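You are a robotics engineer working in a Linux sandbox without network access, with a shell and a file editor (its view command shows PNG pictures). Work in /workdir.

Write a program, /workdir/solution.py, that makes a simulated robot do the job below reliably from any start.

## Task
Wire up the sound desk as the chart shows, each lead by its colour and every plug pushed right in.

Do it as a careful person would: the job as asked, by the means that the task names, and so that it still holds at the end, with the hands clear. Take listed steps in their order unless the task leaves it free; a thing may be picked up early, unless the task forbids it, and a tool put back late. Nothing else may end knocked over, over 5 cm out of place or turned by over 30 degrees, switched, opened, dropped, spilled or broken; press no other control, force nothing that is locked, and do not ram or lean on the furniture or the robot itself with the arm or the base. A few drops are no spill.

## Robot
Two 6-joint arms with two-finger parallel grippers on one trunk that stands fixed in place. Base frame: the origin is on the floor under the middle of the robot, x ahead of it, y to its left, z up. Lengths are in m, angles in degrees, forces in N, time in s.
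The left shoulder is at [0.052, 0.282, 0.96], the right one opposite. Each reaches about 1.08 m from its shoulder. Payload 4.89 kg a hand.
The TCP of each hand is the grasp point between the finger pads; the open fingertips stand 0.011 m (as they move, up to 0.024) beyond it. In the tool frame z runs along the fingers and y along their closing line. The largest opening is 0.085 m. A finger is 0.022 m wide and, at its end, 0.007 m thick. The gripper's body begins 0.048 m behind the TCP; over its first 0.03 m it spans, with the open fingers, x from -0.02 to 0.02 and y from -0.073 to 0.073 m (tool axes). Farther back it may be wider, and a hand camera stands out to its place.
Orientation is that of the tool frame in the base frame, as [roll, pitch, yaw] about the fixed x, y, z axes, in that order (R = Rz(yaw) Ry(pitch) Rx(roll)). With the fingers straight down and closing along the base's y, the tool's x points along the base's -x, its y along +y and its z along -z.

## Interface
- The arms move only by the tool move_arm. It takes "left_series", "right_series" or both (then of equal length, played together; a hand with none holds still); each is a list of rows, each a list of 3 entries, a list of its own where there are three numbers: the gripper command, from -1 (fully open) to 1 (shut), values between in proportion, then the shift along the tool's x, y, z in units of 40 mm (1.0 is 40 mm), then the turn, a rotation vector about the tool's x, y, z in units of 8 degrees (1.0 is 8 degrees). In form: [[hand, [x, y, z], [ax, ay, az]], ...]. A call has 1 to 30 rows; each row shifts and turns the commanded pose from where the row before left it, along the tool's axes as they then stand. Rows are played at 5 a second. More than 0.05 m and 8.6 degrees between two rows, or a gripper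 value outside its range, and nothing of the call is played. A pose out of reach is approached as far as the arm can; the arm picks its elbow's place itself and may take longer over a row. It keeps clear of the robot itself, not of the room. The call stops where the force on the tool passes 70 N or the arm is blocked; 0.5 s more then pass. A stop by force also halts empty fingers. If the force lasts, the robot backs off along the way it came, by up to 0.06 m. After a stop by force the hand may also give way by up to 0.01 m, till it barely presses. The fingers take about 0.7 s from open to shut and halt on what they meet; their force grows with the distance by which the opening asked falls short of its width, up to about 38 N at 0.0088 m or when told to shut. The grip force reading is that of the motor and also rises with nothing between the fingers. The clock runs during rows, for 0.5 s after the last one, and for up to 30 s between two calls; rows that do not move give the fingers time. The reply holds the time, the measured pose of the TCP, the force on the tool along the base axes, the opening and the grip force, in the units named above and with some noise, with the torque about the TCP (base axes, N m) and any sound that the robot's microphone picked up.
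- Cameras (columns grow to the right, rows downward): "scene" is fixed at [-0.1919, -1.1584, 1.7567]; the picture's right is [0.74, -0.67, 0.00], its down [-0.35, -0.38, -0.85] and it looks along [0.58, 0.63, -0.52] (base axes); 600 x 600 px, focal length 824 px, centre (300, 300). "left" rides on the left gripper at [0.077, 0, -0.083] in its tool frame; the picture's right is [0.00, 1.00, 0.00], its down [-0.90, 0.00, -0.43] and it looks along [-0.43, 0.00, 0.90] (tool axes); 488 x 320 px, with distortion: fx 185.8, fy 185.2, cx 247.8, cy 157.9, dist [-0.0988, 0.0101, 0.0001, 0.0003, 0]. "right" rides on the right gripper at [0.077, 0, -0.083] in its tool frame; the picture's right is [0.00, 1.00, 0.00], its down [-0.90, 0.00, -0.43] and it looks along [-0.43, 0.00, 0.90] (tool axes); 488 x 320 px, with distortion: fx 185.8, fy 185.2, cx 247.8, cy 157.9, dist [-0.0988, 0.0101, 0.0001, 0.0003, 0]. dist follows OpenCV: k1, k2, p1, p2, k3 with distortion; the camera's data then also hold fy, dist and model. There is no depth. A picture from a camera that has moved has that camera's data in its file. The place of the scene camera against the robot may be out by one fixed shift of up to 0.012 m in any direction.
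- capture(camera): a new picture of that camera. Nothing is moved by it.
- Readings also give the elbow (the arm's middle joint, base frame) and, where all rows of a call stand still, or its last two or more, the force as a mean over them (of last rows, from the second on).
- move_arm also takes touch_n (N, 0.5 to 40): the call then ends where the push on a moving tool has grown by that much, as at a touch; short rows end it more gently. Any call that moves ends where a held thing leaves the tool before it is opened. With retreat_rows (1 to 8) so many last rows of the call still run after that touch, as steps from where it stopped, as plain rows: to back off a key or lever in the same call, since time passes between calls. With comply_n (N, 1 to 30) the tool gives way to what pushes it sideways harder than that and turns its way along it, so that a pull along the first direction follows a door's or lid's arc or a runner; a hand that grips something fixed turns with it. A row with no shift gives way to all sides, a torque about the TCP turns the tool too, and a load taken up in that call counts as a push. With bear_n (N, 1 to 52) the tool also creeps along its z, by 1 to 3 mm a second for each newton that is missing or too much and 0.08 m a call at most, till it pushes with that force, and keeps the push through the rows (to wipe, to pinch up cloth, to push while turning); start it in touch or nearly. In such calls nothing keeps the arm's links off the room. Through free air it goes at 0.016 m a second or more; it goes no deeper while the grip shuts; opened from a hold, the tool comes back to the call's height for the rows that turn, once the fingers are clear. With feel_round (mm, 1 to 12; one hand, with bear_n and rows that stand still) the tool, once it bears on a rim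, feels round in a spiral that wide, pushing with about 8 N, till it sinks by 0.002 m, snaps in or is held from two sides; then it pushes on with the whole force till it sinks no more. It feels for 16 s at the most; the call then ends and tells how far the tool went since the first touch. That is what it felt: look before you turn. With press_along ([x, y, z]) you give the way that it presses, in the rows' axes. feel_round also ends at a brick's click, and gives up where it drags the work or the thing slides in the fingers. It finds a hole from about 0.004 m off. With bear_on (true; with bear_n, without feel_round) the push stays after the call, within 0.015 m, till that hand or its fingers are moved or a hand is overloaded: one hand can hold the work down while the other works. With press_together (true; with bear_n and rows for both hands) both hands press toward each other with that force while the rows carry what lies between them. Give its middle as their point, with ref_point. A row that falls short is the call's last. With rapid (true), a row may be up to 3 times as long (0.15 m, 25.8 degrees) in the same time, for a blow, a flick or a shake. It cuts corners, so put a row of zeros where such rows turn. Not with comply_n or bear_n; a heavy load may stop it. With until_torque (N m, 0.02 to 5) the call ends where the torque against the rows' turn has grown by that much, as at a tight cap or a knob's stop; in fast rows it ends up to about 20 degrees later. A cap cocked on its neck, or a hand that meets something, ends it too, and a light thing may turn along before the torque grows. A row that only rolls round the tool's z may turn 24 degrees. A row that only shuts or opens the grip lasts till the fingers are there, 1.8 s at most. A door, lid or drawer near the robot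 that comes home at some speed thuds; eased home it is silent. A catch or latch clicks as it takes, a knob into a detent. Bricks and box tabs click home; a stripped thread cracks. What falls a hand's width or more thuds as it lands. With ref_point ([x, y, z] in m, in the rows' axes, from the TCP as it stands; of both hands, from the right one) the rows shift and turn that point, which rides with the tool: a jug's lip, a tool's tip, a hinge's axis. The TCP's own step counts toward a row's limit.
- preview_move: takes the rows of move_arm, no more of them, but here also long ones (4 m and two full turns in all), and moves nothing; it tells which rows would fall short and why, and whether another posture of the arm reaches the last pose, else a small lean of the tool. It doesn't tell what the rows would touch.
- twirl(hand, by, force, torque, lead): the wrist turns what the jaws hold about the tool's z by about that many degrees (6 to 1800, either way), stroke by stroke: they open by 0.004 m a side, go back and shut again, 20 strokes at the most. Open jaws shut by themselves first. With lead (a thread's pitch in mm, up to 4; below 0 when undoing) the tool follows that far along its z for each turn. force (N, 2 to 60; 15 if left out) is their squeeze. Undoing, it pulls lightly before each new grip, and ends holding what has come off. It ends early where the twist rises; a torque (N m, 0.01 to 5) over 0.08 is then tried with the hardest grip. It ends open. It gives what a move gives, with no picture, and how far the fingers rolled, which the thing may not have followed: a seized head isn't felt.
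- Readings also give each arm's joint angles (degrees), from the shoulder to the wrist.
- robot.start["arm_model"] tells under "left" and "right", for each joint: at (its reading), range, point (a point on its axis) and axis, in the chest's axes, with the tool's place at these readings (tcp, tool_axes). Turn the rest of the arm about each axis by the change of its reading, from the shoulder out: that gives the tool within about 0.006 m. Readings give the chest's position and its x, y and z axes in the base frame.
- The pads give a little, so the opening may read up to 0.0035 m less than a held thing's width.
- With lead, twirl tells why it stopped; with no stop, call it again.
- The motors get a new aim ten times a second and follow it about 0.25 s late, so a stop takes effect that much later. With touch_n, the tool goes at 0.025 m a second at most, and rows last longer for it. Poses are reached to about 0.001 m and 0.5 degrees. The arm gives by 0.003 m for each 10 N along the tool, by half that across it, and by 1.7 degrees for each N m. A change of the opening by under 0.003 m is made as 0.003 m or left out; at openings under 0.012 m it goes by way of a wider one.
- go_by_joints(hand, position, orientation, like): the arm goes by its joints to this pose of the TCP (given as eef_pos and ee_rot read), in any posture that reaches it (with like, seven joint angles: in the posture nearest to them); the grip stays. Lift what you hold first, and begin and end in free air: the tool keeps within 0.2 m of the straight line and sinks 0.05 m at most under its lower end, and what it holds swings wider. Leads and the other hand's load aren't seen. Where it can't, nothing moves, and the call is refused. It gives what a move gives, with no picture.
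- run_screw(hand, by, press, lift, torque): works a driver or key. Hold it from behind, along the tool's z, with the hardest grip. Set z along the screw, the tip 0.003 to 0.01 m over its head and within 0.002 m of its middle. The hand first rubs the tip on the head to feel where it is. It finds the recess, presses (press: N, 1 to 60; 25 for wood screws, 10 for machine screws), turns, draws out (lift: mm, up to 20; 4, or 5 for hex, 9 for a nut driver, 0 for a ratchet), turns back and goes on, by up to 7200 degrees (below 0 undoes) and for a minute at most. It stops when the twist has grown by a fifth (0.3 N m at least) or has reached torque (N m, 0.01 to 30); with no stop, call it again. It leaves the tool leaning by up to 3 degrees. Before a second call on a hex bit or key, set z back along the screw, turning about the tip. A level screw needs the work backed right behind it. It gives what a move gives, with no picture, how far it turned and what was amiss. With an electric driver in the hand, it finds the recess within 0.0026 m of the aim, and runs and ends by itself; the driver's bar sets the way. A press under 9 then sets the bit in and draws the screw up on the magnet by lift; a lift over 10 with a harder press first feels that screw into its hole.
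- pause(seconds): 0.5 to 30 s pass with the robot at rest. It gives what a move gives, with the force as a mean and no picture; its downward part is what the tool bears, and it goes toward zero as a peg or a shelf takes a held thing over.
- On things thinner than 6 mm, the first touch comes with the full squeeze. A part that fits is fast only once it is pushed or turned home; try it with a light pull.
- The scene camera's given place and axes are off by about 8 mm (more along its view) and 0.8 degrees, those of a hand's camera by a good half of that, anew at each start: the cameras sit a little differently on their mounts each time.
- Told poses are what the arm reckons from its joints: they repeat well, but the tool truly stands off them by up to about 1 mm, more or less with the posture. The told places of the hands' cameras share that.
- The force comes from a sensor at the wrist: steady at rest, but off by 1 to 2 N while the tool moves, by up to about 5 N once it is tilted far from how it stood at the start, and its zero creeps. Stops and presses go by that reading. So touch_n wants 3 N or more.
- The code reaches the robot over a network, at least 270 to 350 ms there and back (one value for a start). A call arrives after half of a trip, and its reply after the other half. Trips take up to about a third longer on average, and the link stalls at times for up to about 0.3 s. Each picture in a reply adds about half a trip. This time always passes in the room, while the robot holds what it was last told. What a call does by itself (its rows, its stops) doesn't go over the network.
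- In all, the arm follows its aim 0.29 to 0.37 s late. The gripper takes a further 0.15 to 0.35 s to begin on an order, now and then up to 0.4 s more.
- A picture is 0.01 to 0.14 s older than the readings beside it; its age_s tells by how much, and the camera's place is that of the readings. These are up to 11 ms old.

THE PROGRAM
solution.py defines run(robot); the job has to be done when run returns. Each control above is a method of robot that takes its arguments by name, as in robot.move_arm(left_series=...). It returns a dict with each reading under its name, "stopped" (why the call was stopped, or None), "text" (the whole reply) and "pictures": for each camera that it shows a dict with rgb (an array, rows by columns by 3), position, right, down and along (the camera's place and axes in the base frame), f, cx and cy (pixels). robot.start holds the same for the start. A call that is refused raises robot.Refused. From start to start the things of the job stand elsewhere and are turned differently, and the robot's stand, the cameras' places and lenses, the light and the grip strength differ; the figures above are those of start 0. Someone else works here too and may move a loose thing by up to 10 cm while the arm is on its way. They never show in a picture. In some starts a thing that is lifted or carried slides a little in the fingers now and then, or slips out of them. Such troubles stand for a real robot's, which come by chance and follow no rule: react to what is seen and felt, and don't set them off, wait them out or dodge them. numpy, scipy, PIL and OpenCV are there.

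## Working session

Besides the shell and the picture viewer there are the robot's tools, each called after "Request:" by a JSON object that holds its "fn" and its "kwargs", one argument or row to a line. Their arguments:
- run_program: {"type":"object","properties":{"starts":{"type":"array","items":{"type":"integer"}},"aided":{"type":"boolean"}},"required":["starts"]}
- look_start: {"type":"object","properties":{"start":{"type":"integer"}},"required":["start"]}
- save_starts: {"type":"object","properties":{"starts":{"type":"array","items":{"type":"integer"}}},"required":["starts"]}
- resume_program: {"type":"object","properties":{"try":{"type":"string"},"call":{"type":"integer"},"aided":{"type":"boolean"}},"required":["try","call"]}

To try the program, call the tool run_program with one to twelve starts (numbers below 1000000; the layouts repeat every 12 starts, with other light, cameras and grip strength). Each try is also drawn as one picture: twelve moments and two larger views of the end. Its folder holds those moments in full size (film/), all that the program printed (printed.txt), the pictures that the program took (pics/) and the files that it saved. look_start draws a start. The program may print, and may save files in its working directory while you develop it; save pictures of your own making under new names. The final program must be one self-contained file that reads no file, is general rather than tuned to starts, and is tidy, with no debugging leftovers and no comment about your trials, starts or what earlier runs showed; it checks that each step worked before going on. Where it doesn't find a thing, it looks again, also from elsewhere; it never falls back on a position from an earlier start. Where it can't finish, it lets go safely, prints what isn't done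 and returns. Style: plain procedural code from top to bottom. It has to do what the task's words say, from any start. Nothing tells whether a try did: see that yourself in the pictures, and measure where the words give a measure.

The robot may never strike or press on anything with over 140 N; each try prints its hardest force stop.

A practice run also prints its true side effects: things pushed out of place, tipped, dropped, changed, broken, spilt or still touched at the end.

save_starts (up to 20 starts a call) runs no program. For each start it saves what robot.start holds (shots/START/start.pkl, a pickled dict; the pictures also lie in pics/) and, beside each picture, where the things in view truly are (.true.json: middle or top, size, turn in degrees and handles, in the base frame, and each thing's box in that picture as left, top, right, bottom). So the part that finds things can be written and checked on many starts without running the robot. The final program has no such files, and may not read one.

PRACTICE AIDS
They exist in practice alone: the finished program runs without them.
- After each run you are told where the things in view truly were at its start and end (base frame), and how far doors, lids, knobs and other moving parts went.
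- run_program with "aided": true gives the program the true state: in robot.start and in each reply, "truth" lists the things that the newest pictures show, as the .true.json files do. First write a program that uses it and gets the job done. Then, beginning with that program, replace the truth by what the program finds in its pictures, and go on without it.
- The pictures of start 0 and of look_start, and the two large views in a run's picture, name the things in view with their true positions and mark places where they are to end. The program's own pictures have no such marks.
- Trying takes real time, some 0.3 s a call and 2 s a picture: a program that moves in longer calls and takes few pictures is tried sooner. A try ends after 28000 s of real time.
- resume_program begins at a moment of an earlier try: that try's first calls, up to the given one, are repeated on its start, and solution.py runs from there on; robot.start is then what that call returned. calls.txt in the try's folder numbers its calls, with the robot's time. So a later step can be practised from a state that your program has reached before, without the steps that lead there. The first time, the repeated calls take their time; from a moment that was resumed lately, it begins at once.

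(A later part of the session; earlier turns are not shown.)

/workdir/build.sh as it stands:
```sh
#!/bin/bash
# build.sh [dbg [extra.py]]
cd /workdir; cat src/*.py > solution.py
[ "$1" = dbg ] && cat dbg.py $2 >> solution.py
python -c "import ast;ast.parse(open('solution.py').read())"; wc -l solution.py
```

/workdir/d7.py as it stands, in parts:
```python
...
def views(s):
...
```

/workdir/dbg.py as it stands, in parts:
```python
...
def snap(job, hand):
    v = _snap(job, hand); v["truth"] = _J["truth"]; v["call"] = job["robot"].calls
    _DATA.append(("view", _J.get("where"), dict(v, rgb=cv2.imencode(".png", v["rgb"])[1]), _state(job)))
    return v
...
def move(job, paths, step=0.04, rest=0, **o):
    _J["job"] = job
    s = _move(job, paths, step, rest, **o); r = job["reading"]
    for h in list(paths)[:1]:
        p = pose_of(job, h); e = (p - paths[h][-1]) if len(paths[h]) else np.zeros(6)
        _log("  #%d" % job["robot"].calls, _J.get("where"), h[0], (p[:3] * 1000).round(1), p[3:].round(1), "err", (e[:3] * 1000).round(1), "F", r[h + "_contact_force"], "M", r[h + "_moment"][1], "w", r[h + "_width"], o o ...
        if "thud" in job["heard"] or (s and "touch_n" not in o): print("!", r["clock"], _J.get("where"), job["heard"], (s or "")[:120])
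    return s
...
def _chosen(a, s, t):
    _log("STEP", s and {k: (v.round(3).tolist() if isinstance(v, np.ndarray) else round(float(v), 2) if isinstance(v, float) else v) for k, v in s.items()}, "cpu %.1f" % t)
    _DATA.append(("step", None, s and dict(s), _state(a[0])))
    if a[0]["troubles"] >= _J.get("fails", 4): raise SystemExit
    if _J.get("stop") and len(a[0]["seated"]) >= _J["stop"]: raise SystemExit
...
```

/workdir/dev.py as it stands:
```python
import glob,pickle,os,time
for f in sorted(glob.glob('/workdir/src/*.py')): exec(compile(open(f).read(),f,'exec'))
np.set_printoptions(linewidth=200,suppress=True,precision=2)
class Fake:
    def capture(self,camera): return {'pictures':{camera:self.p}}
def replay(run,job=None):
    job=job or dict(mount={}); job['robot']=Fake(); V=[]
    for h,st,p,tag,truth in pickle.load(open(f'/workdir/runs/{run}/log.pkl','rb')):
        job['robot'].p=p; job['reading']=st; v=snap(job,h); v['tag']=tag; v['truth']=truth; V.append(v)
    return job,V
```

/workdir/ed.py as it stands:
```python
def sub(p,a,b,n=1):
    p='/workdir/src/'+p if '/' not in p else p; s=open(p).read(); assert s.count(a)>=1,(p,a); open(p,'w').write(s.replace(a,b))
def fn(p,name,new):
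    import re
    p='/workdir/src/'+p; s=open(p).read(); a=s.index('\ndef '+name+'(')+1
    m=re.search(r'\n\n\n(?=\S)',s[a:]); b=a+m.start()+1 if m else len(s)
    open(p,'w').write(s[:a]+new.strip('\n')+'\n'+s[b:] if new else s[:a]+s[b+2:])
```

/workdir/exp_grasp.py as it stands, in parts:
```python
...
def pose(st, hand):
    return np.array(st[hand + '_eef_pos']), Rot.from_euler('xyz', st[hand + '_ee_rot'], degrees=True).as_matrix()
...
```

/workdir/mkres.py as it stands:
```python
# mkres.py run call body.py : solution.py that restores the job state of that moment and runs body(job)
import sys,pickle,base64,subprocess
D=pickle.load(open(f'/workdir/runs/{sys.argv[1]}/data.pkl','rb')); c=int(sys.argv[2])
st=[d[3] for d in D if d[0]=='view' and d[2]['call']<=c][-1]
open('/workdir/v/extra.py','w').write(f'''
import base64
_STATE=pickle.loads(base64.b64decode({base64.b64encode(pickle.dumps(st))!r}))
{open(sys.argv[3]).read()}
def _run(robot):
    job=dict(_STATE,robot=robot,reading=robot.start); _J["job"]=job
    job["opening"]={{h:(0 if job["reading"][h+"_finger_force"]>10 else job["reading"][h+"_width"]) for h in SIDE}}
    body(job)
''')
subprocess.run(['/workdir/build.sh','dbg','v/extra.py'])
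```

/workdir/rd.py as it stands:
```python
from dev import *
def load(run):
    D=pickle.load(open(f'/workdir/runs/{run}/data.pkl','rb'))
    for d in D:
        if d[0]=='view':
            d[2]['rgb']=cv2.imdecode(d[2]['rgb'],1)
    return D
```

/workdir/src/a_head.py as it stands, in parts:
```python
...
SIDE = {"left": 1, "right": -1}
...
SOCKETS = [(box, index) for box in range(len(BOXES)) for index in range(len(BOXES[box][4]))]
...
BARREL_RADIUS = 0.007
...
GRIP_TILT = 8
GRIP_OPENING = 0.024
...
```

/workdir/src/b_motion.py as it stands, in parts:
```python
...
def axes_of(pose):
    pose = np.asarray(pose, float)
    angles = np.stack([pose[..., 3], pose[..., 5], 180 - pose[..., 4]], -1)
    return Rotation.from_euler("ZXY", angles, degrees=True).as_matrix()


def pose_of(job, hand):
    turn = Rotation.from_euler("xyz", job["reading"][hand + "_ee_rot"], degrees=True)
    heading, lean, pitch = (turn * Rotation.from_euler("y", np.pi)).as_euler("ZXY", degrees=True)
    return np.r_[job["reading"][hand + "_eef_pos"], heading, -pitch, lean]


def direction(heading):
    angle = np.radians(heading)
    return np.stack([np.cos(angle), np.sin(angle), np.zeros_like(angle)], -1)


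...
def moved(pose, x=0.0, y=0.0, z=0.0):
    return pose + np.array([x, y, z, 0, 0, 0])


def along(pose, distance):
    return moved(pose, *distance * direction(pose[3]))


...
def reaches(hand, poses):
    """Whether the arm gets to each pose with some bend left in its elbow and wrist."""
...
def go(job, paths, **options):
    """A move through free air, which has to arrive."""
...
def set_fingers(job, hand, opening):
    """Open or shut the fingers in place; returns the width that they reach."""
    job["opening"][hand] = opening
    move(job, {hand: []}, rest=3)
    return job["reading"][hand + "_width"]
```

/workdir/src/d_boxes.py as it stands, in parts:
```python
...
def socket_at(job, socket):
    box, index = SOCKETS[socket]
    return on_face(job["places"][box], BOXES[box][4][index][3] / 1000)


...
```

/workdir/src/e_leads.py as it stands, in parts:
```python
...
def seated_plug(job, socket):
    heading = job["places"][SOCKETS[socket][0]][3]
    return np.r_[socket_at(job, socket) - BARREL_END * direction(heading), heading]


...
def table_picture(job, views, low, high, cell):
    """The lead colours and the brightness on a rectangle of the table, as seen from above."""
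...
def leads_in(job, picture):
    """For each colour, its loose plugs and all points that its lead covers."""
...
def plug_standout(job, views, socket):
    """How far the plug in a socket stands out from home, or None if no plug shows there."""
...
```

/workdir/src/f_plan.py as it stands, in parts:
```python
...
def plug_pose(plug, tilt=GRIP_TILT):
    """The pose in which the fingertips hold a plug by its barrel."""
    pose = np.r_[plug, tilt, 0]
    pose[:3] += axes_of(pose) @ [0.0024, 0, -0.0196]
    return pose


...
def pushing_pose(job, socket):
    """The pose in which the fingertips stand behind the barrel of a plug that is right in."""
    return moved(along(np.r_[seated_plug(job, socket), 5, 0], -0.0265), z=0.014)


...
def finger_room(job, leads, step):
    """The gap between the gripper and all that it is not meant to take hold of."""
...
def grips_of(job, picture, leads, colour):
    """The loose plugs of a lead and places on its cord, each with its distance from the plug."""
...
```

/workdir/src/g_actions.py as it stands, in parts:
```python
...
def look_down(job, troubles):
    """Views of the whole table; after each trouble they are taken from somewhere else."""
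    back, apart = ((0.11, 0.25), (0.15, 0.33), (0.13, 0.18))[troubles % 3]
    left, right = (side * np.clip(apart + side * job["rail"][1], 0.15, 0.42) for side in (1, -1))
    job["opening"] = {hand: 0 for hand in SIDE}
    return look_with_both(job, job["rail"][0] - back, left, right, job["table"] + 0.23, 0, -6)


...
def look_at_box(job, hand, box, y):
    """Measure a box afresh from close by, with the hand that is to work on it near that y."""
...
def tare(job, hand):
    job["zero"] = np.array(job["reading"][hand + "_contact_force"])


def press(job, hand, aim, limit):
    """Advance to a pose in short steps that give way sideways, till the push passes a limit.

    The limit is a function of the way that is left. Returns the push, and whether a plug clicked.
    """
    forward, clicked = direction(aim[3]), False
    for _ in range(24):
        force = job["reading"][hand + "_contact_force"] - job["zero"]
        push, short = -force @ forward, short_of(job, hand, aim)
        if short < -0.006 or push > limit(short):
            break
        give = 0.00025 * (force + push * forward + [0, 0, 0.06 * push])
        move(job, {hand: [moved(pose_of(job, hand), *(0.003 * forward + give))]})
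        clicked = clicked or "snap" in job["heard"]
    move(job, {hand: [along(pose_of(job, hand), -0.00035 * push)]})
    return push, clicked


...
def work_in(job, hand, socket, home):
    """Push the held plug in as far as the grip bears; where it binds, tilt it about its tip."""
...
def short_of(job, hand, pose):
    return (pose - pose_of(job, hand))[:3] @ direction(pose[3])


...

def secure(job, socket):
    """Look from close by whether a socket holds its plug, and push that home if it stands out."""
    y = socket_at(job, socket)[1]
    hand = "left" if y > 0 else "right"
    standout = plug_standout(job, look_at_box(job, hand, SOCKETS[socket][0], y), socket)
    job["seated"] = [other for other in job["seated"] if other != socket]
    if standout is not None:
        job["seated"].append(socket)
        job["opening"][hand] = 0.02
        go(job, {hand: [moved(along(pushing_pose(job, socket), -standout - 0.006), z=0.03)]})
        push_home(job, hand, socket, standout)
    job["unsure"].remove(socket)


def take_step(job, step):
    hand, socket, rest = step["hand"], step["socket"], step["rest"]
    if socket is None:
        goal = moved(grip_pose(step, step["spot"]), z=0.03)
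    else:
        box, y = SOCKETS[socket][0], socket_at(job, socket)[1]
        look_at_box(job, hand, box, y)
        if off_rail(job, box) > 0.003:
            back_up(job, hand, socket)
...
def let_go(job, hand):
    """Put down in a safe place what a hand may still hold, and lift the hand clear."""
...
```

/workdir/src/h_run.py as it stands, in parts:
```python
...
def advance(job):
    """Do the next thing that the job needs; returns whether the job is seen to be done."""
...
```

View /workdir/v/a.png

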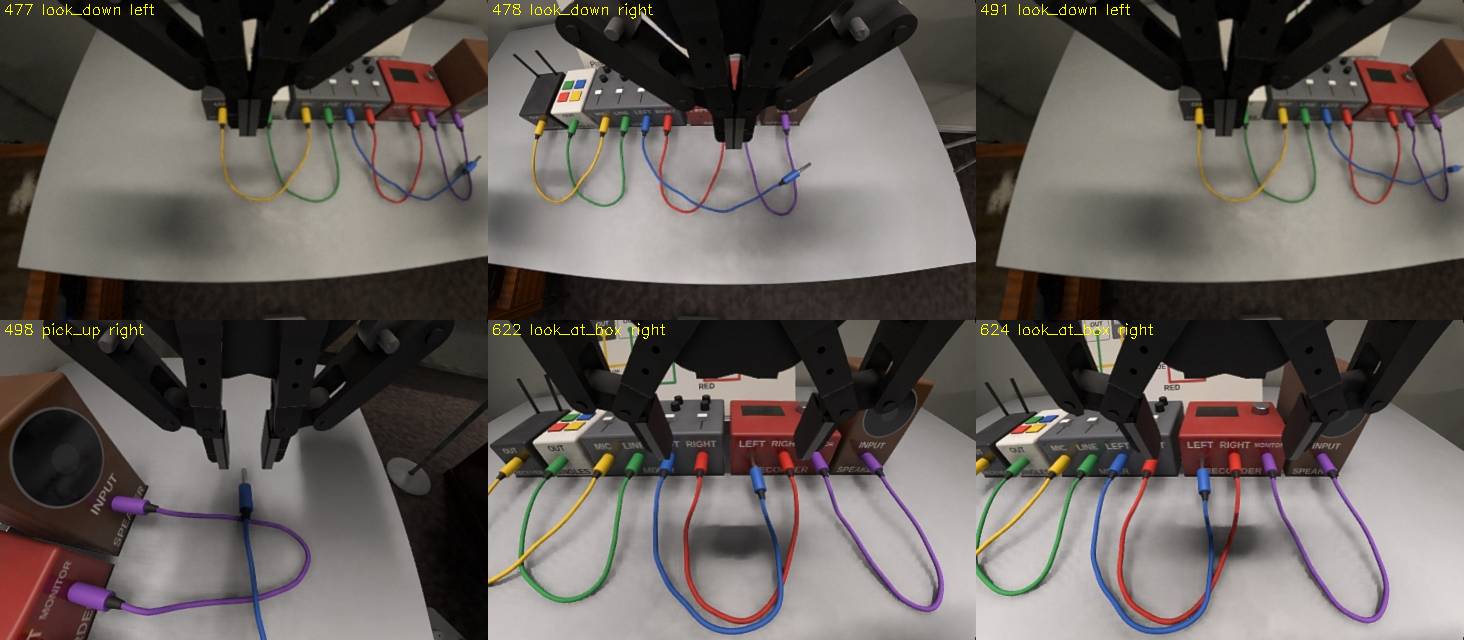

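```bash
cd /workdir && python - <<'E'
from ed import *
fn('g_actions.py','secure','''
def secure(job, socket):
    """Look from close by whether a socket holds its plug, and push that home if it stands out."""
    y = socket_at(job, socket)[1]
    hand = "left" if y > 0 else "right"
    standout = plug_standout(job, look_at_box(job, hand, SOCKETS[socket][0], y), socket)
    job["seated"] = [other for other in job["seated"] if other != socket]
    if standout is not None:
        job["opening"][hand] = 0.03
        go(job, {hand: [moved(along(pushing_pose(job, socket), -standout - 0.006), z=0.03)]})
        if standout > 0.018:
            home = plug_pose(seated_plug(job, socket))
            job["refuge"] = np.r_[home[0] - 0.12, y, job["table"] + BARREL_RADIUS, 0]
            go(job, {hand: [moved(along(home, -standout), z=-0.004)]}, step=0.015)
            tare(job, hand)
            set_fingers(job, hand, 0)
            work_in(job, hand, socket, home)
            standout = short_of(job, hand, home)
        job["seated"].append(socket)
        push_home(job, hand, socket, standout)
    job["unsure"].remove(socket)
''')
sub('g_actions.py','''        move(job, {hand: [moved(pose_of(job, hand), *(0.003 * forward + give))]})
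''','''        ahead = min(0.001 + 0.00033 * (limit(short) - push), 0.003)
        move(job, {hand: [moved(pose_of(job, hand), *(ahead * forward + give))]})
''')
E
cat > x1.py <<'E'
def tell(job,h,col):
    snap(job,h); p=pose_of(job,h)
    T=[t for t in _J["truth"] if t["name"]==col+" plug"]
    t=min(T,key=lambda t:np.linalg.norm(np.array(t["centre"])-p[:3]))
    print("   pose",(p[:3]*1000).round(1),p[3:].round(1),"plug",t["centre"],t["tilt"])
def grip_pose(step,grip): return plug_pose(grip,GRIP_TILT+OFF)
_sp=start_plug
def start_plug(job,h,s):
    col=job["chart"][s]; tell(job,h,col); r=_sp(job,h,s); tell(job,h,col)
    if DROP:
        set_fingers(job,h,GRIP_OPENING); raise RuntimeError("dropped on purpose")
    return r
_ph=push_home
def push_home(job,h,s,o):
    tell(job,h,job["chart"][s]); _ph(job,h,s,o)
def body(job):
    global OFF,DROP
    job["seated"]=[5]; job["unsure"]=[]; job["failed"]=[]
    OFF,DROP=-8,False
    advance(job)
    for h in SIDE: let_go(job,h)
    OFF,DROP=-4,True
    try: advance(job)
    except RuntimeError as e: print(e)
    for h in SIDE: let_go(job,h)
    advance(job)
E
python mkres.py 015_start12 66 x1.py
```

```text
1345 solution.py
```

Request:
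{"fn": "resume_program", "kwargs": {
  "try": "015_start12",
  "call": 66,
  "aided": true
}}

```text
start 12: the program ran to its end; ended at 371 s after 145 calls; force stops 0; side effects: none; picture: runs/019_start12/film.png
truly, at the start (base frame, m): yellow lead middle [0.846, -0.263, 0.743]; yellow plug middle [0.831, -0.071, 0.747], turned 5.0 degrees; yellow plug middle [0.858, -0.456, 0.747], turned -177.0 degrees; green lead middle [0.661, 0.204, 0.743]; green plug middle [0.692, 0.394, 0.747], turned -6.0 degrees; green plug middle [0.631, 0.013, 0.747], turned 130.0 degrees; blue lead middle [0.809, 0.229, 0.745]; blue plug middle [0.818, 0.422, 0.747], turned 173.0 degrees; blue plug middle [0.804, 0.036, 0.747], turned -8.0 degrees; red lead middle [0.664, -0.15, 0.743]; red plug middle [0.668, 0.043, 0.747], turned -1.0 degrees; red plug middle [0.659, -0.343, 0.747], turned 178.0 degrees; purple lead middle [0.806, 0.206, 0.743]; purple plug middle [0.864, 0.389, 0.747], turned -17.0 degrees; purple plug middle [0.748, 0.023, 0.747], turned 165.0 degrees; wireless receiver middle [0.909, 0.239, 0.802], turned -85.0 degrees
truly, at the end (base frame, m): yellow lead middle [0.846, -0.263, 0.743]; yellow plug middle [0.831, -0.071, 0.747], turned 5.0 degrees; yellow plug middle [0.858, -0.456, 0.747], turned -177.0 degrees; green lead middle [0.719, 0.133, 0.751]; green plug middle [0.662, 0.308, 0.747], turned 0.0 degrees; green plug middle [0.861, 0.04, 0.774], turned 86.0 degrees; blue lead middle [0.809, 0.229, 0.745]; blue plug middle [0.818, 0.422, 0.747], turned 173.0 degrees; blue plug middle [0.804, 0.036, 0.747], turned -8.0 degrees; red lead middle [0.755, -0.089, 0.757]; red plug middle [0.861, -0.147, 0.774], turned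 90.0 degrees; red plug middle [0.861, -0.044, 0.774], turned -92.0 degrees; purple lead middle [0.806, 0.206, 0.743]; purple plug middle [0.864, 0.389, 0.747], turned -17.0 degrees; purple plug middle [0.748, 0.023, 0.747], turned 165.0 degrees; audio mixer middle [0.921, 0.019, 0.78], turned -90.0 degrees
   pose [ 792.3 -147.8  823.4] [0.2 8.2 0.3] plug [0.809, -0.148, 0.808] 100
   pose [ 821.1 -146.8  784.7] [ 0.2  7.6 -0.1] plug [0.838, -0.147, 0.769] 99
   pose [ 836.1 -146.6  791.8] [ 0.1 -2.1 -0.1] plug [0.849, -0.147, 0.774] 90
   pose [790.2  37.2 822.4] [ 1.1  8.1 -0.2] plug [0.807, 0.037, 0.805] 94
   pose [824.   39.  789.4] [ 0.7  8.  -0.1] plug [0.84, 0.039, 0.772] 94
dropped on purpose
   pose [832.8  39.2 789.5] [ 0.6  7.4 -0.1] plug [0.848, 0.039, 0.773] 92
seated 3 steps 2 clock 371.0
```

```bash
cd /workdir && R=$(ls runs | tail -1); echo $R; grep -v "fit 0\|pick_up\|lay_out\|hoist\|look_\|let_go" runs/$R/log.txt | cut -c1-125 | awk '!/start_plug/ || /touch/' 
```

```text
019_start12
 132.6 STEP {'colour': 'red', 'hand': 'right', 'grip': [0.682, -0.306, 0.747, -83.851], 'from_plug': 0, 'is_plug': True, 'soc
 140.7 BOX 3 [ 865.931 -146.536  773.538    0.259    0.26 ] cpu 0.5
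 157.6   #14 take_step r [ 792.3 -147.8  823.4] [0.2 8.2 0.3] err [ 1.5 -0.9  0.8] F [0.3, -0.2, -0.5] M 0.02 w 0.0137   
 198.5   #42 press r [ 816.4 -146.4  785.5] [ 0.1  7.5 -0.1] err [-1.5  0.2 -0.9] F [-3.0, -0.3, -2.0] M 0.17 w 0.0137   
 199.7   #43 press r [ 819.4 -147.1  784.8] [ 0.2  7.4 -0.1] err [ 0.6 -0.6 -0.2] F [-1.7, 1.0, -3.9] M 0.2 w 0.0137   
 200.9   #44 press r [ 821.2 -146.7  784.9] [ 0.1  7.3 -0.2] err [-1.   0.2  1.1] F [-8.1, -1.0, -2.1] M 0.2 w 0.0137   
 202.1   #45 press r [ 821.1 -146.8  784.7] [ 0.2  7.6 -0.1] err [ 3.  -0.1 -0.2] F [3.8, 0.7, -2.5] M 0.17 w 0.0137   
 202.1 PRESS 9 N False short 10.7
 203.8   #47 press r [ 821.2 -146.6  784.8] [-0.   7.5 -0.2] err [-2.9  0.   0.8] F [-8.0, -1.7, 0.3] M 0.11 w 0.0137   
 205.1   #48 press r [ 821.2 -146.6  784.9] [ 0.1  7.4 -0.2] err [-1.8  0.4 -0.1] F [-10.6, -0.8, 0.8] M 0.1 w 0.0137   
 206.3   #49 press r [ 821.2 -146.7  784.7] [ 0.2  7.6 -0.1] err [ 4.  -0.1 -0.2] F [-0.6, 0.1, -1.4] M 0.09 w 0.0137   
 206.3 PRESS 11 N False short 10.6
 207.5   #50 work_in r [ 821.8 -146.9  786.8] [ 0.2  5.3 -0.1] err [ 0.1 -0.2  0.2] F [0.7, 0.8, -1.4] M 0.1 w 0.0137   
 208.7   #51 press r [ 822.6 -147.   786.9] [ 0.1  5.1 -0.1] err [-2.2 -0.3  0.5] F [-6.8, -0.4, 0.6] M 0.16 w 0.0137   
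 209.9   #52 press r [ 822.9 -146.9  787.1] [ 0.1  4.9 -0.1] err [-1.9  0.2 -0. ] F [-12.5, -0.7, 2.0] M 0.18 w 0.0137   
 211.1   #53 press r [ 822.9 -146.9  786.8] [0.1 5.3 0. ] err [ 4.6  0.  -0.3] F [4.8, 0.9, -1.9] M 0.2 w 0.0137   
 211.1 PRESS 13 N False short 8.9
 212.4   #54 work_in r [ 822.9 -146.7  788.2] [0.1 3.1 0. ] err [-0.6  0.2 -0.5] F [-0.1, 0.0, 0.4] M -0.04 w 0.0137   
 213.6   #55 press r [ 824.7 -146.8  788.5] [0.1 2.9 0. ] err [-1.2 -0.1  0.2] F [-3.4, 0.1, 0.7] M -0.02 w 0.0137   
 214.8   #56 press r [ 825.2 -146.7  788.8] [ 0.1  2.5 -0.1] err [-2.5  0.1  0.1] F [-13.1, -0.9, 2.2] M 0.08 w 0.0137   
 216.0   #57 press r [ 825.1 -146.8  788.5] [0.1 2.9 0. ] err [ 4.7 -0.1 -0.3] F [5.5, 0.7, -1.7] M 0.1 w 0.0137   
 216.0 PRESS 14 N False short 6.7
 217.2   #58 work_in r [ 824.7 -146.6  790.7] [ 0.1  0.4 -0.2] err [-1.1  0.2  0.4] F [0.3, 0.4, -0.8] M 0.03 w 0.0137   
 218.4   #59 press r [ 826.  -146.6  790.2] [ 0.1  0.2 -0.3] err [-1.7 -0.1 -0.3] F [-4.6, 0.1, 0.7] M 0.04 w 0.0137   
 219.7   #60 press r [ 827.5 -146.6  790.3] [ 0.1 -0.  -0.3] err [-1.4 -0.  -0.1] F [-8.7, 0.1, 2.0] M 0.14 w 0.0137   
 220.9   #61 press r [ 828.5 -146.6  790.4] [ 0.1 -0.2 -0.3] err [-0.5 -0.  -0.5] F [-10.3, -0.2, 0.9] M 0.16 w 0.0137   
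 222.1   #62 press r [ 828.4 -146.6  790.2] [ 0.1  0.1 -0.2] err [ 3.8  0.  -0.2] F [0.6, 0.6, -3.1] M 0.17 w 0.0137   
 222.1 PRESS 11 N False short 3.4
 223.3   #63 work_in r [ 828.3 -146.6  792. ] [ 0.1 -2.3 -0.1] err [-0.9 -0.   0.2] F [-1.5, -0.4, -1.5] M 0.1 w 0.0137   
 224.5   #64 press r [ 831.4 -146.6  791.9] [ 0.1 -2.3 -0.1] err [0.1 0.1 0.3] F [-2.8, -0.2, -1.4] M 0.11 w 0.0137   
 225.8   #65 press r [ 834.2 -146.6  792.1] [ 0.1 -2.2 -0.1] err [-0.2  0.1  0.5] F [-2.8, 0.1, -0.4] M 0.08 w 0.0137   
 227.0   #66 press r [ 835.9 -146.5  792.1] [ 0.1 -2.4 -0.2] err [-1.3  0.1  0.1] F [-7.7, -0.8, 0.8] M 0.09 w 0.0137   
 228.2   #67 press r [ 836.7 -146.7  792.2] [ 0.  -2.6 -0.2] err [-1.1  0.  -0.2] F [-12.5, -0.8, 1.4] M 0.09 w 0.0137   
 229.4   #68 press r [ 836.1 -146.6  791.8] [ 0.1 -2.1 -0.1] err [ 4.   0.1 -0.4] F [2.2, 0.1, -1.7] M -0.02 w 0.0137   
 229.4 PRESS 13 N False short -4.3
 231.9   #70 push_home r [ 834.8 -147.5  792. ] [ 0.1 -2.1 -0.1] err [0. 0. 0.] F [0.4, 0.6, -0.5] M 0.06 w 0.0196   
 233.4   #71 push_home r [ 810.8 -146.   787.8] [ 0.6  5.  -0.1] err [0.1 0.8 0.3] F [0.3, 0.1, -0.4] M 0.04 w 0.0196   
 235.2   #72 push_home r [ 810.9 -145.9  787.9] [ 0.6  5.  -0.1] err [0. 0. 0.] F [0.4, -0.1, -0.2] M 0.07 w 0.0104   
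 236.4   #73 press r [ 811.6 -146.2  787.4] [ 0.5  4.6 -0.1] err [-2.3 -0.3 -0.5] F [-7.5, -0.6, 0.6] M 0.28 w 0.0108   
 237.6   #74 press r [ 812.  -146.1  787.2] [ 0.5  4.2 -0.2] err [-2.6  0.2 -0.5] F [-16.3, -1.2, 2.5] M 0.41 w 0.0108   
 238.8   #75 press r [ 813.6 -146.1  787.6] [ 0.5  3.9 -0.1] err [-1.4  0.2 -0.5] F [-17.7, 0.0, 1.0] M 0.37 w 0.0108   
 240.0   #76 press r [ 820.3 -146.7  788.6] [ 0.5  4.4 -0.1] err [ 3.7 -0.7  0.4] F [-8.8, 0.0, -1.4] M 0.21 w 0.0104   
 241.3   #77 press r [ 823.1 -146.6  788.4] [ 0.5  4.4 -0.1] err [-0.2  0.1 -0. ] F [-8.9, 0.0, -1.1] M 0.22 w 0.0104  heard:
 242.5   #78 press r [ 823.7 -146.3  788.1] [ 0.5  4.1 -0.2] err [-2.3  0.3 -0.2] F [-15.5, -0.4, 0.2] M 0.3 w 0.0108   
 243.7   #79 press r [ 822.9 -146.4  788.9] [ 0.5  4.8 -0.1] err [ 4.8 -0.1  0.8] F [-1.9, -0.3, -0.9] M 0.08 w 0.0104   
 243.7 PRESS 16 N True short 1.5
 244.9   #80 push_home r [ 817.3 -146.4  789.2] [ 0.6  5.  -0.1] err [0.4 0.1 0.3] F [1.2, 0.1, -0.3] M 0.16 w 0.0104   
 251.6 STEP {'colour': 'green', 'hand': 'left', 'grip': [0.633, 0.022, 0.747, -101.29], 'from_plug': 0, 'is_plug': True, 'soc
 260.4 BOX 2 [866.843  17.718 773.83    0.854   0.218] cpu 1.3
 322.4   #110 press l [819.4  38.6 789.6] [0.6 8.  0.2] err [-0.3 -0.2 -0.4] F [-1.3, 1.7, -2.9] M -0.02 w 0.014   
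 323.6   #111 press l [822.1  38.7 789.6] [ 0.7  8.  -0.1] err [-0.3 -0.2  0.4] F [-1.1, 1.9, -3.1] M 0.12 w 0.014   
 324.8   #112 press l [823.6  38.7 789.8] [ 0.7  7.9 -0.1] err [-1.5 -0.3  0.7] F [-6.1, 1.9, -0.6] M 0.07 w 0.014   
 326.0   #113 press l [824.1  39.  789.6] [ 0.6  7.7 -0.1] err [-1.2 -0.  -0.4] F [-10.0, 0.7, -0.4] M 0.1 w 0.014   
 327.3   #114 press l [824.   39.  789.4] [ 0.7  8.  -0.1] err [ 3.4  0.  -0.2] F [-1.0, 0.6, -1.9] M 0.08 w 0.014   
 327.3 PRESS 10 N False short 8.3
 329.8   #116 take_step l [823.6  39.4 790.6] [ 0.7  8.  -0.1] err [0. 0. 0.] F [-0.5, 0.0, -1.1] M -0.11 w 0.0245   
 329.8 FAIL take_step dropped on purpose
 336.4 BOX 2 [865.605  17.878 774.216   0.516   0.401] cpu 1.2
 336.4 STANDOUT 3 0.021
 340.4   #122 secure l [796.2  37.7 819.8] [0.7 4.9 0.2] err [-0.7 -0.6  1.4] F [-0.1, 0.4, -0.5] M -0.03 w 0.0295   
 342.0   #123 secure l [824.7  39.  788.9] [ 0.7  7.9 -0.4] err [ 0.4  0.5 -0.5] F [-0.7, 0.5, -0.3] M -0.13 w 0.0295   
 344.2   #124 secure l [824.6  38.9 788.9] [ 0.7  7.9 -0.5] err [0. 0. 0.] F [-0.6, 0.0, -0.3] M -0.1 w 0.014   
 345.4   #125 press l [825.5  38.8 788.9] [ 0.7  7.7 -0.4] err [-2.1 -0.   0. ] F [-6.9, 0.9, 1.4] M -0.12 w 0.014   
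 346.7   #126 press l [827.2  38.8 789.1] [ 0.8  7.4 -0.3] err [-0.9 -0.1 -0.3] F [-10.3, 2.7, 0.4] M 0.1 w 0.014   
 347.9   #127 press l [829.3  39.2 789.2] [ 0.6  7.4 -0.4] err [ 0.6 -0.2 -0.2] F [-8.3, 1.3, 0.3] M 0.05 w 0.0137   
 349.1   #128 press l [831.   39.2 789.2] [ 0.6  7.3 -0.1] err [-0.4 -0.2 -0.3] F [-6.9, 0.0, -0.9] M 0.09 w 0.0137   
 350.3   #129 press l [832.9  39.1 789.6] [0.6 7.1 0. ] err [-0.7 -0.   0.5] F [-12.5, 2.2, 2.2] M 0.15 w 0.0137   
 351.6   #130 press l [832.8  39.2 789.5] [ 0.6  7.4 -0.1] err [ 4.   0.1 -0.1] F [0.1, 0.0, -0.2] M 0.19 w 0.0137   
 351.6 PRESS 12 N False short 0.5
 354.1   #132 push_home l [832.7  39.2 789.6] [ 0.7  8.1 -0.1] err [0. 0. 0.] F [-0.3, 0.3, -0.7] M -0.05 w 0.0203   
 355.6   #133 push_home l [805.3  38.4 789.1] [ 0.1  4.8 -0.1] err [-0.1  0.1  0.7] F [-0.5, 0.2, -0.7] M -0.07 w 0.0203   
 357.6   #134 push_home l [805.6  38.5 788.4] [ 0.1  4.7 -0.1] err [0. 0. 0.] F [0.2, 0.1, -0.5] M 0.01 w 0.0104   
 358.8   #135 press l [808.4  38.4 788.4] [ 0.1  4.7 -0.1] err [-0.2 -0.1  0. ] F [-0.7, 0.5, -0.7] M -0.12 w 0.0104   
 360.0   #136 press l [810.4  38.4 788. ] [ 0.2  4.6 -0.1] err [-1.  -0.1 -0.4] F [-1.9, 0.8, -0.9] M 0.01 w 0.0104   
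 361.2   #137 press l [810.9  38.6 788.1] [0.2 4.3 0. ] err [-2.5 -0.   0.2] F [-9.9, 1.0, 0.6] M 0.14 w 0.0104   
 362.5   #138 press l [813.6  39.1 788.4] [ 0.2  4.1 -0. ] err [-0.3  0.2 -0.1] F [-13.3, 1.4, -0.1] M 0.14 w 0.0108   
 363.7   #139 press l [814.5  39.1 788.5] [0.2 3.9 0. ] err [-2.1 -0.4 -0.2] F [-17.7, 1.7, -0.4] M 0.18 w 0.0108   
 364.9   #140 press l [820.   39.9 789.1] [0.3 4.3 0. ] err [2.5 0.3 0.3] F [-10.8, -0.6, -1.0] M 0.16 w 0.0108   
 366.1   #141 press l [822.6  39.7 788.9] [0.3 4.2 0. ] err [-0.4 -0.1 -0.2] F [-10.7, 0.0, -1.3] M 0.07 w 0.0108   
 367.3   #142 press l [824.2  39.6 789.1] [0.2 4.2 0. ] err [-0.8 -0.1  0.2] F [-12.1, -0.1, -0.9] M 0.14 w 0.0108  heard: sn
 368.5   #143 press l [824.5  39.4 789.1] [0.3 3.9 0.1] err [-1.6 -0.2 -0.1] F [-20.9, 1.2, -0.2] M 0.22 w 0.0108   
 369.8   #144 press l [823.5  39.8 790.4] [ 0.3  4.9 -0.1] err [6.4 0.4 1.3] F [-0.2, 0.6, -0.5] M -0.03 w 0.0104   
 369.8 PRESS 21 N True short 0.4
 371.0   #145 push_home l [816.6  40.1 789.4] [0.3 4.8 0. ] err [-0.9  0.3 -1. ] F [-0.2, 0.3, -0.4] M -0.05 w 0.0104   
```

```bash
cd /workdir && python - <<'E'
from ed import *
fn('g_actions.py','short_of','''
def short_of(job, hand, pose):
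    """How far the fingertips still have to go along a pose's heading."""
    now = pose_of(job, hand)
    return ((pose - now)[:3] + 0.02 * (axes_of(pose) - axes_of(now))[:, 2]) @ direction(pose[3])
''')
E
./build.sh dbg; cat t19.py | head -40; python - <<'E'
from rd import *
D=load('015_start21')
for i,d in enumerate(D):
    if d[0]=='step' and d[2] is None:
        job=dict(d[3]); views=[D[i-2][2],D[i-1][2]]; print([v['call'] for v in views])
        pic=table_picture(job,views,job['low'],job['high'],0.0015)
        L=leads_in(job,pic)
        print({c:l['plugs'] for c,l in L.items()}, job['seated'])
        for g,fp in grips_of(job,pic,L,'blue'):
            for h in SIDE:
                st={'colour':'blue','hand':h,'grip':g,'is_plug':fp==0}
                print(g.round(3),round(fp,3),h,round(finger_room(job,L,st),4),reaches(h,moved(grip_pose(st,g),z=0.09))[0])
        im=np.clip(pic['layers']['grey']*180,0,255).astype(np.uint8); im=np.dstack([im]*3); im[pic['layers']['blue']>.3]=(255,0,0)
        cv2.imwrite('v/b.png',np.vstack([im[::-1,::-1],cv2.resize(views[0]['rgb'][::-1,::-1,::-1],(im.shape[1],im.shape[1]*320//488))]))
        print([t for t in views[0]['truth'] if 'blue' in t['name']])
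E
```

```text
1313 solution.py
from rd import *
for run in ['012_start13']:
    D=load(run); V=[d for d in D if d[0]=='view' and d[1]=='look_at_box']
    for a,b in zip(V[::2],V[1::2]):
        job=dict(b[3]); nxt=D[[id(d) for d in D].index(id(b))+1][3]; job['places']=nxt['places']
        o=''
        for k in range(10):
            if abs(socket_at(job,k)[1]-(a[2]['tcp'][1]+b[2]['tcp'][1])/2)<0.14:
                r=plug_standout(job,[a[2],b[2]],k); o+=f" {k}{'S' if k in job['seated'] else '-'}:{'no' if r is None else round(r*1000,1)}"
        print(b[2]['call'],o)
[414, 415]
{'red': [], 'yellow': [], 'green': [], 'blue': [array([ 0.82,  0.  ,  0.75, 83.93])], 'purple': []} [3, 1, 5, 7, 2, 0, 8, 9]
[ 0.82  0.    0.75 83.93] 0 left 0.0 True
[ 0.82  0.    0.75 83.93] 0 right 0.0 True
[{'name': 'blue lead', 'centre': [0.812, 0.164, 0.743], 'corners': [[0.819, 0.324, 0.747], [0.819, 0.324, 0.747], [0.814, 0.004, 0.747], [0.814, 0.004, 0.747]], 'top_z': 0.747}, {'name': 'blue plug', 'centre': [0.822, 0.357, 0.747], 'size': [0.014, 0.014, 0.07], 'yaw': 132.0, 'tilt': 90, 'foot_top_z': [0.74, 0.754]}, {'name': 'blue plug', 'centre': [0.815, -0.029, 0.747], 'size': [0.014, 0.014, 0.07], 'yaw': 9.0, 'tilt': 90, 'foot_top_z': [0.74, 0.754]}]
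```

View /workdir/v/b.png

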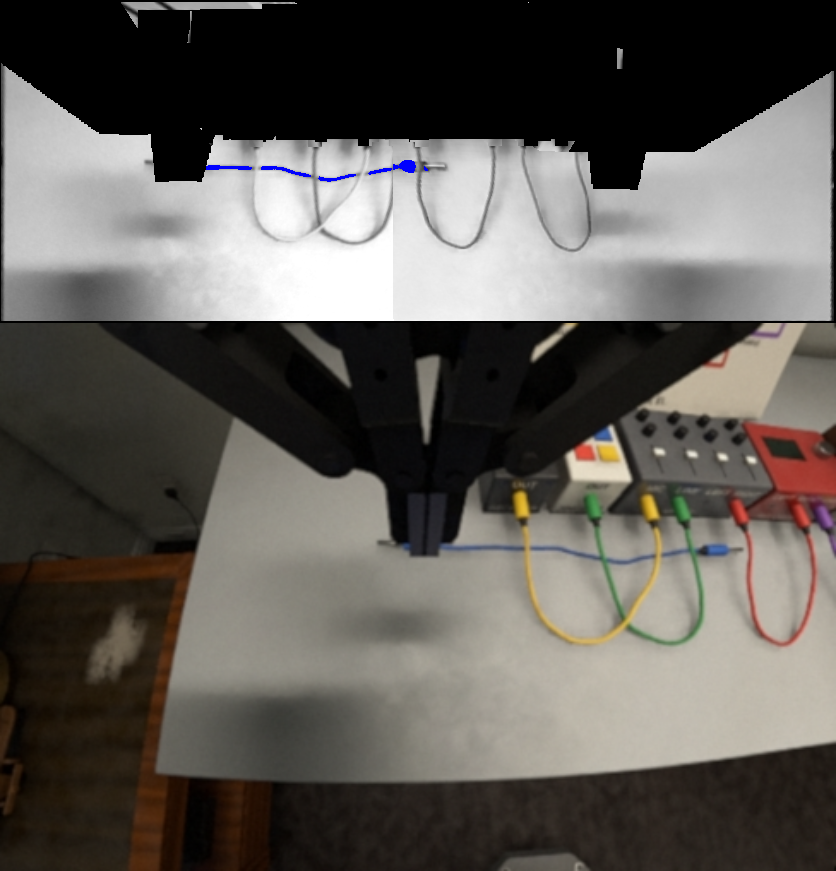

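```bash
cd /workdir && python - <<'E'
from ed import *
sub('g_actions.py','((0.11, 0.25), (0.15, 0.33), (0.13, 0.18))','((0.11, 0.25), (0.1, 0.3), (0.1, 0.2))')
sub('/workdir/dbg.py','_J.get("fails", 4)','_J.get("fails", 6)')
E
./build.sh dbg; cat lg.py
```

```text
1313 solution.py
import sys,re
o=''; tries=0
for l in open(f'/workdir/runs/{sys.argv[1]}/log.txt'):
    t=l.split()[0]
    if ' STEP ' in l:
        if 'None cpu' in l: o+=f'\n{t} NONE'; continue
        s=eval(l[l.index('{'):l.rindex('}')+1]); f=lambda p:'(%.2f %.2f %d)'%(p[0],p[1],p[3])
        o+=f"\n{t[:-2]} {s['colour'][0]}{s['hand'][0].upper()} {'cord' if not s['is_plug'] else ''}{f(s['grip'])}>{'S%d'%s['socket'] if s['socket'] is not None else f(s['spot'])}{' rest'+f(s['rest']) if s['rest'] else ''} c{s['cost']:.1f}"
    elif 'start_plug' in l and "'touch_n': 5" in l: o+=' .'
    elif 'PRESS' in l: p=l.split(); o+=f" {p[2]}N{'*' if p[4]=='True' else ''}{float(p[6]):+.0f}"
    elif 'FAIL' in l and 'take_step' not in l: o+=' FAIL@'+t+' '+' '.join(l.split()[2:])[:90]
    elif 'STANDOUT' in l: p=l.split(); o+=f" [{p[2]}:{'no' if p[3]=='None' else round(float(p[3])*1000)}]"
    elif 'back_up' in l and 'touch_n' in l: o+=' BACKUP'
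    elif 'thud' in l: o+=' THUD@'+t
print(o[1:])
```

Request:
{"fn": "run_program", "kwargs": {
  "starts": [13,15,16,17,18,23],
  "aided": true
}}

```text
start 13: the program ran to its end; ended at 1068 s after 547 calls; force stops 0; side effects: none; picture: runs/020_start13/film.png
truly, at the start (base frame, m): yellow lead middle [0.8, -0.255, 0.743]; yellow plug middle [0.805, -0.062, 0.747], turned -1.0 degrees; yellow plug middle [0.792, -0.448, 0.747], turned 178.0 degrees; green lead middle [0.652, 0.196, 0.743]; green plug middle [0.66, 0.389, 0.747], turned 1.0 degrees; green plug middle [0.644, 0.003, 0.747], turned 137.0 degrees; blue lead middle [0.83, 0.16, 0.743]; blue plug middle [0.823, 0.352, 0.747], turned -178.0 degrees; blue plug middle [0.839, -0.033, 0.747], turned 3.0 degrees; red lead middle [0.612, -0.166, 0.743]; red plug middle [0.605, 0.027, 0.747], turned 2.0 degrees; red plug middle [0.617, -0.359, 0.747], turned -179.0 degrees; purple lead middle [0.765, 0.123, 0.743]; purple plug middle [0.771, 0.316, 0.747], turned -1.0 degrees; purple plug middle [0.757, -0.07, 0.747], turned 177.0 degrees; wireless receiver middle [0.92, 0.23, 0.802], turned -90.0 degrees
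truly, at the end (base frame, m): yellow lead middle [0.757, 0.163, 0.759]; yellow plug middle [0.861, 0.23, 0.774], turned -90.0 degrees; yellow plug middle [0.861, 0.082, 0.774], turned -94.0 degrees; green lead middle [0.756, 0.087, 0.757]; green plug middle [0.861, 0.152, 0.774], turned -88.0 degrees; green plug middle [0.861, 0.04, 0.774], turned 110.0 degrees; blue lead middle [0.755, -0.062, 0.76]; blue plug middle [0.861, -0.002, 0.774], turned 86.0 degrees; blue plug middle [0.861, -0.105, 0.774], turned -92.0 degrees; red lead middle [0.754, -0.087, 0.758]; red plug middle [0.861, -0.044, 0.774], turned -88.0 degrees; red plug middle [0.861, -0.147, 0.774], turned -91.0 degrees; purple lead middle [0.753, -0.234, 0.758]; purple plug middle [0.861, -0.189, 0.774], turned -89.0 degrees; purple plug middle [0.86, -0.264, 0.774], turned -92.0 degrees
All plugs are in.
seated 10 steps 13 clock 1067.7

start 15: the program ran to its end; ended at 1048 s after 560 calls; force stops 0; side effects: none; picture: runs/020_start15/film.png
truly, at the start (base frame, m): yellow lead middle [0.838, -0.174, 0.743]; yellow plug middle [0.789, 0.013, 0.747], turned 15.0 degrees; yellow plug middle [0.884, -0.361, 0.747], turned -166.0 degrees; green lead middle [0.641, 0.235, 0.743]; green plug middle [0.649, 0.428, 0.747], turned 1.0 degrees; green plug middle [0.634, 0.042, 0.747], turned 137.0 degrees; blue lead middle [0.825, 0.33, 0.743]; blue plug middle [0.849, 0.521, 0.747], turned 173.0 degrees; blue plug middle [0.803, 0.138, 0.747], turned -6.0 degrees; red lead middle [0.76, -0.195, 0.743]; red plug middle [0.706, -0.01, 0.747], turned 17.0 degrees; red plug middle [0.812, -0.381, 0.747], turned -165.0 degrees; purple lead middle [0.766, 0.353, 0.743];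 purple plug middle [0.775, 0.546, 0.747], turned -2.0 degrees; purple plug middle [0.756, 0.161, 0.747], turned 177.0 degrees; wireless receiver middle [0.92, 0.33, 0.802], turned -90.0 degrees
truly, at the end (base frame, m): yellow lead middle [0.758, 0.262, 0.761]; yellow plug middle [0.861, 0.182, 0.774], turned -89.0 degrees; yellow plug middle [0.861, 0.33, 0.774], turned 90.0 degrees; green lead middle [0.756, 0.187, 0.757]; green plug middle [0.861, 0.252, 0.774], turned -90.0 degrees; green plug middle [0.861, 0.14, 0.774], turned -109.0 degrees; blue lead middle [0.755, 0.039, 0.76]; blue plug middle [0.861, 0.098, 0.774], turned 88.0 degrees; blue plug middle [0.861, -0.005, 0.774], turned -93.0 degrees; red lead middle [0.754, 0.013, 0.758]; red plug middle [0.861, 0.056, 0.774], turned -88.0 degrees; red plug middle [0.861, -0.047, 0.774], turned -90.0 degrees; purple lead middle [0.754, -0.137, 0.758]; purple plug middle [0.861, -0.171, 0.774], turned -90.0 degrees; purple plug middle [0.861, -0.089, 0.774], turned -91.0 degrees
All plugs are in.
seated 10 steps 12 clock 1047.9

start 16: the program ran to its end; ended at 1038 s after 560 calls; force stops 0; side effects: none; picture: runs/020_start16/film.png
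truly, at the start (base frame, m): yellow lead middle [0.866, -0.37, 0.743]; yellow plug middle [0.828, -0.18, 0.747], turned 12.0 degrees; yellow plug middle [0.903, -0.559, 0.747], turned -169.0 degrees; green lead middle [0.691, 0.147, 0.743]; green plug middle [0.702, 0.339, 0.747], turned 0.0 degrees; green plug middle [0.681, -0.046, 0.747], turned 136.0 degrees; blue lead middle [0.82, 0.155, 0.743]; blue plug middle [0.828, 0.348, 0.747], turned 178.0 degrees; blue plug middle [0.815, -0.037, 0.747], turned -1.0 degrees; red lead middle [0.63, -0.25, 0.743]; red plug middle [0.632, -0.057, 0.747], turned 0.0 degrees; red plug middle [0.626, -0.443, 0.747], turned 179.0 degrees; purple lead middle [0.773, 0.118, 0.743]; purple plug middle [0.764, 0.311, 0.747], turned 3.0 degrees; purple plug middle [0.781, -0.075, 0.747], turned -178.0 degrees; studio speaker middle [0.92, -0.313, 0.808], turned -90.0 degrees
truly, at the end (base frame, m): yellow lead middle [0.757, 0.113, 0.759]; yellow plug middle [0.861, 0.18, 0.774], turned -91.0 degrees; yellow plug middle [0.861, 0.032, 0.774], turned -92.0 degrees; green lead middle [0.756, 0.038, 0.757]; green plug middle [0.861, 0.102, 0.774], turned -91.0 degrees; green plug middle [0.861, -0.01, 0.774], turned 100.0 degrees; blue lead middle [0.754, -0.112, 0.759]; blue plug middle [0.861, -0.155, 0.774], turned 89.0 degrees; blue plug middle [0.861, -0.052, 0.774], turned 91.0 degrees; red lead middle [0.755, -0.138, 0.757]; red plug middle [0.861, -0.197, 0.774], turned 88.0 degrees; red plug middle [0.861, -0.094, 0.774], turned -92.0 degrees; purple lead middle [0.753, -0.285, 0.758]; purple plug middle [0.861, -0.239, 0.774], turned -89.0 degrees; purple plug middle [0.861, -0.313, 0.774], turned -91.0 degrees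; studio speaker middle [0.921, -0.313, 0.808], turned -90.0 degrees
All plugs are in.
seated 10 steps 13 clock 1038.2

start 17: the program ran to its end; ended at 1109 s after 588 calls; force stops 0; side effects: none; picture: runs/020_start17/film.png
truly, at the start (base frame, m): yellow lead middle [0.806, -0.271, 0.743]; yellow plug middle [0.815, -0.078, 0.747], turned -2.0 degrees; yellow plug middle [0.795, -0.464, 0.747], turned 176.0 degrees; green lead middle [0.667, 0.199, 0.743]; green plug middle [0.688, 0.39, 0.747], turned -3.0 degrees; green plug middle [0.646, 0.007, 0.747], turned 133.0 degrees; blue lead middle [0.82, 0.265, 0.743]; blue plug middle [0.808, 0.458, 0.747], turned -177.0 degrees; blue plug middle [0.833, 0.073, 0.747], turned 4.0 degrees; red lead middle [0.66, -0.257, 0.743]; red plug middle [0.702, -0.068, 0.747], turned -12.0 degrees; red plug middle [0.615, -0.444, 0.747], turned 166.0 degrees; purple lead middle [0.773, 0.207, 0.743]; purple plug middle [0.75, 0.398, 0.747], turned 7.0 degrees; purple plug middle [0.794, 0.015, 0.747], turned -174.0 degrees; studio speaker middle [0.92, -0.263, 0.808], turned -90.0 degrees
truly, at the end (base frame, m): yellow lead middle [0.758, 0.165, 0.759]; yellow plug middle [0.861, 0.234, 0.774], turned -89.0 degrees; yellow plug middle [0.861, 0.082, 0.774], turned -93.0 degrees; green lead middle [0.756, 0.087, 0.757]; green plug middle [0.861, 0.152, 0.774], turned -90.0 degrees; green plug middle [0.861, 0.04, 0.774], turned 97.0 degrees; blue lead middle [0.754, -0.062, 0.759]; blue plug middle [0.861, -0.105, 0.774], turned -64.0 degrees; blue plug middle [0.861, -0.002, 0.774], turned 88.0 degrees; red lead middle [0.755, -0.088, 0.757]; red plug middle [0.861, -0.147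, 0.774], turned 86.0 degrees; red plug middle [0.861, -0.044, 0.774], turned -92.0 degrees; purple lead middle [0.753, -0.235, 0.758]; purple plug middle [0.861, -0.189, 0.774], turned -76.0 degrees; purple plug middle [0.861, -0.263, 0.774], turned -89.0 degrees
Setback: the plug did not go home in SPEAKER INPUT
All plugs are in.
seated 10 steps 13 clock 1109.2

start 18: the program ran to its end; ended at 1100 s after 562 calls; force stops 0; side effects: none; picture: runs/020_start18/film.png
truly, at the start (base frame, m): yellow lead middle [0.686, -0.129, 0.743]; yellow plug middle [0.721, 0.055, 0.747], turned -23.0 degrees; yellow plug middle [0.703, -0.32, 0.747], turned -172.0 degrees; green lead middle [0.655, 0.143, 0.743]; green plug middle [0.673, 0.335, 0.747], turned -1.0 degrees; green plug middle [0.638, -0.05, 0.747], turned 169.0 degrees; blue lead middle [0.829, 0.222, 0.743]; blue plug middle [0.827, 0.415, 0.747], turned -179.0 degrees; blue plug middle [0.834, 0.029, 0.747], turned 2.0 degrees; red lead middle [0.737, -0.23, 0.743]; red plug middle [0.725, -0.038, 0.747], turned 3.0 degrees; red plug middle [0.746, -0.423, 0.747], turned -178.0 degrees; purple lead middle [0.766, 0.171, 0.743]; purple plug middle [0.744, 0.362, 0.747], turned 7.0 degrees; purple plug middle [0.787, -0.022, 0.747], turned -174.0 degrees; wireless receiver middle [0.92, 0.23, 0.802], turned -90.0 degrees
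truly, at the end (base frame, m): yellow lead middle [0.758, 0.161, 0.76]; yellow plug middle [0.861, 0.082, 0.774], turned 4.0 degrees; yellow plug middle [0.861, 0.23, 0.774], turned 90.0 degrees; green lead middle [0.756, 0.087, 0.757]; green plug middle [0.861, 0.152, 0.774], turned -90.0 degrees; green plug middle [0.861, 0.04, 0.774], turned 107.0 degrees; blue lead middle [0.755, -0.064, 0.76]; blue plug middle [0.861, -0.002, 0.774], turned 85.0 degrees; blue plug middle [0.861, -0.105, 0.774], turned -91.0 degrees; red lead middle [0.754, -0.088, 0.759]; red plug middle [0.861, -0.044, 0.774], turned -87.0 degrees; red plug middle [0.861, -0.147, 0.774], turned -90.0 degrees; purple lead middle [0.753, -0.236, 0.758]; purple plug middle [0.861, -0.189, 0.774], turned -88.0 degrees; purple plug middle [0.861, -0.266, 0.774], turned -89.0 degrees
All plugs are in.
seated 10 steps 13 clock 1100.1

start 23: the program ran to its end; ended at 1150 s after 599 calls; force stops 0; side effects: none; picture: runs/020_start23/film.png
truly, at the start (base frame, m): yellow lead middle [0.786, -0.394, 0.743]; yellow plug middle [0.77, -0.201, 0.747], turned 5.0 degrees; yellow plug middle [0.8, -0.586, 0.747], turned -176.0 degrees; green lead middle [0.657, 0.041, 0.743]; green plug middle [0.699, 0.229, 0.747], turned -9.0 degrees; green plug middle [0.615, -0.147, 0.747], turned 127.0 degrees; blue lead middle [0.804, 0.038, 0.743]; blue plug middle [0.802, 0.231, 0.747], turned -180.0 degrees; blue plug middle [0.808, -0.155, 0.747], turned 1.0 degrees; red lead middle [0.701, -0.278, 0.743]; red plug middle [0.71, -0.085, 0.747], turned -2.0 degrees; red plug middle [0.691, -0.47, 0.747], turned 177.0 degrees; purple lead middle [0.764, 0.157, 0.743]; purple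 plug middle [0.773, 0.349, 0.747], turned -2.0 degrees; purple plug middle [0.753, -0.036, 0.747], turned 176.0 degrees
truly, at the end (base frame, m): yellow lead middle [0.758, 0.063, 0.759]; yellow plug middle [0.861, 0.133, 0.774], turned -90.0 degrees; yellow plug middle [0.861, -0.018, 0.774], turned -91.0 degrees; green lead middle [0.756, -0.013, 0.757]; green plug middle [0.861, 0.053, 0.774], turned -90.0 degrees; green plug middle [0.861, -0.06, 0.774], turned 98.0 degrees; blue lead middle [0.755, -0.161, 0.759]; blue plug middle [0.861, -0.102, 0.774], turned 88.0 degrees; blue plug middle [0.861, -0.205, 0.774], turned -89.0 degrees; red lead middle [0.755, -0.188, 0.757]; red plug middle [0.861, -0.247, 0.774], turned 88.0 degrees; red plug middle [0.861, -0.144, 0.774], turned -95.0 degrees; purple lead middle [0.756, -0.332, 0.755]; purple plug middle [0.861, -0.363, 0.774], turned 87.0 degrees; purple plug middle [0.861, -0.289, 0.774], turned -91.0 degrees; studio speaker middle [0.921, -0.363, 0.808], turned -90.0 degrees
All plugs are in.
seated 10 steps 13 clock 1149.5
```

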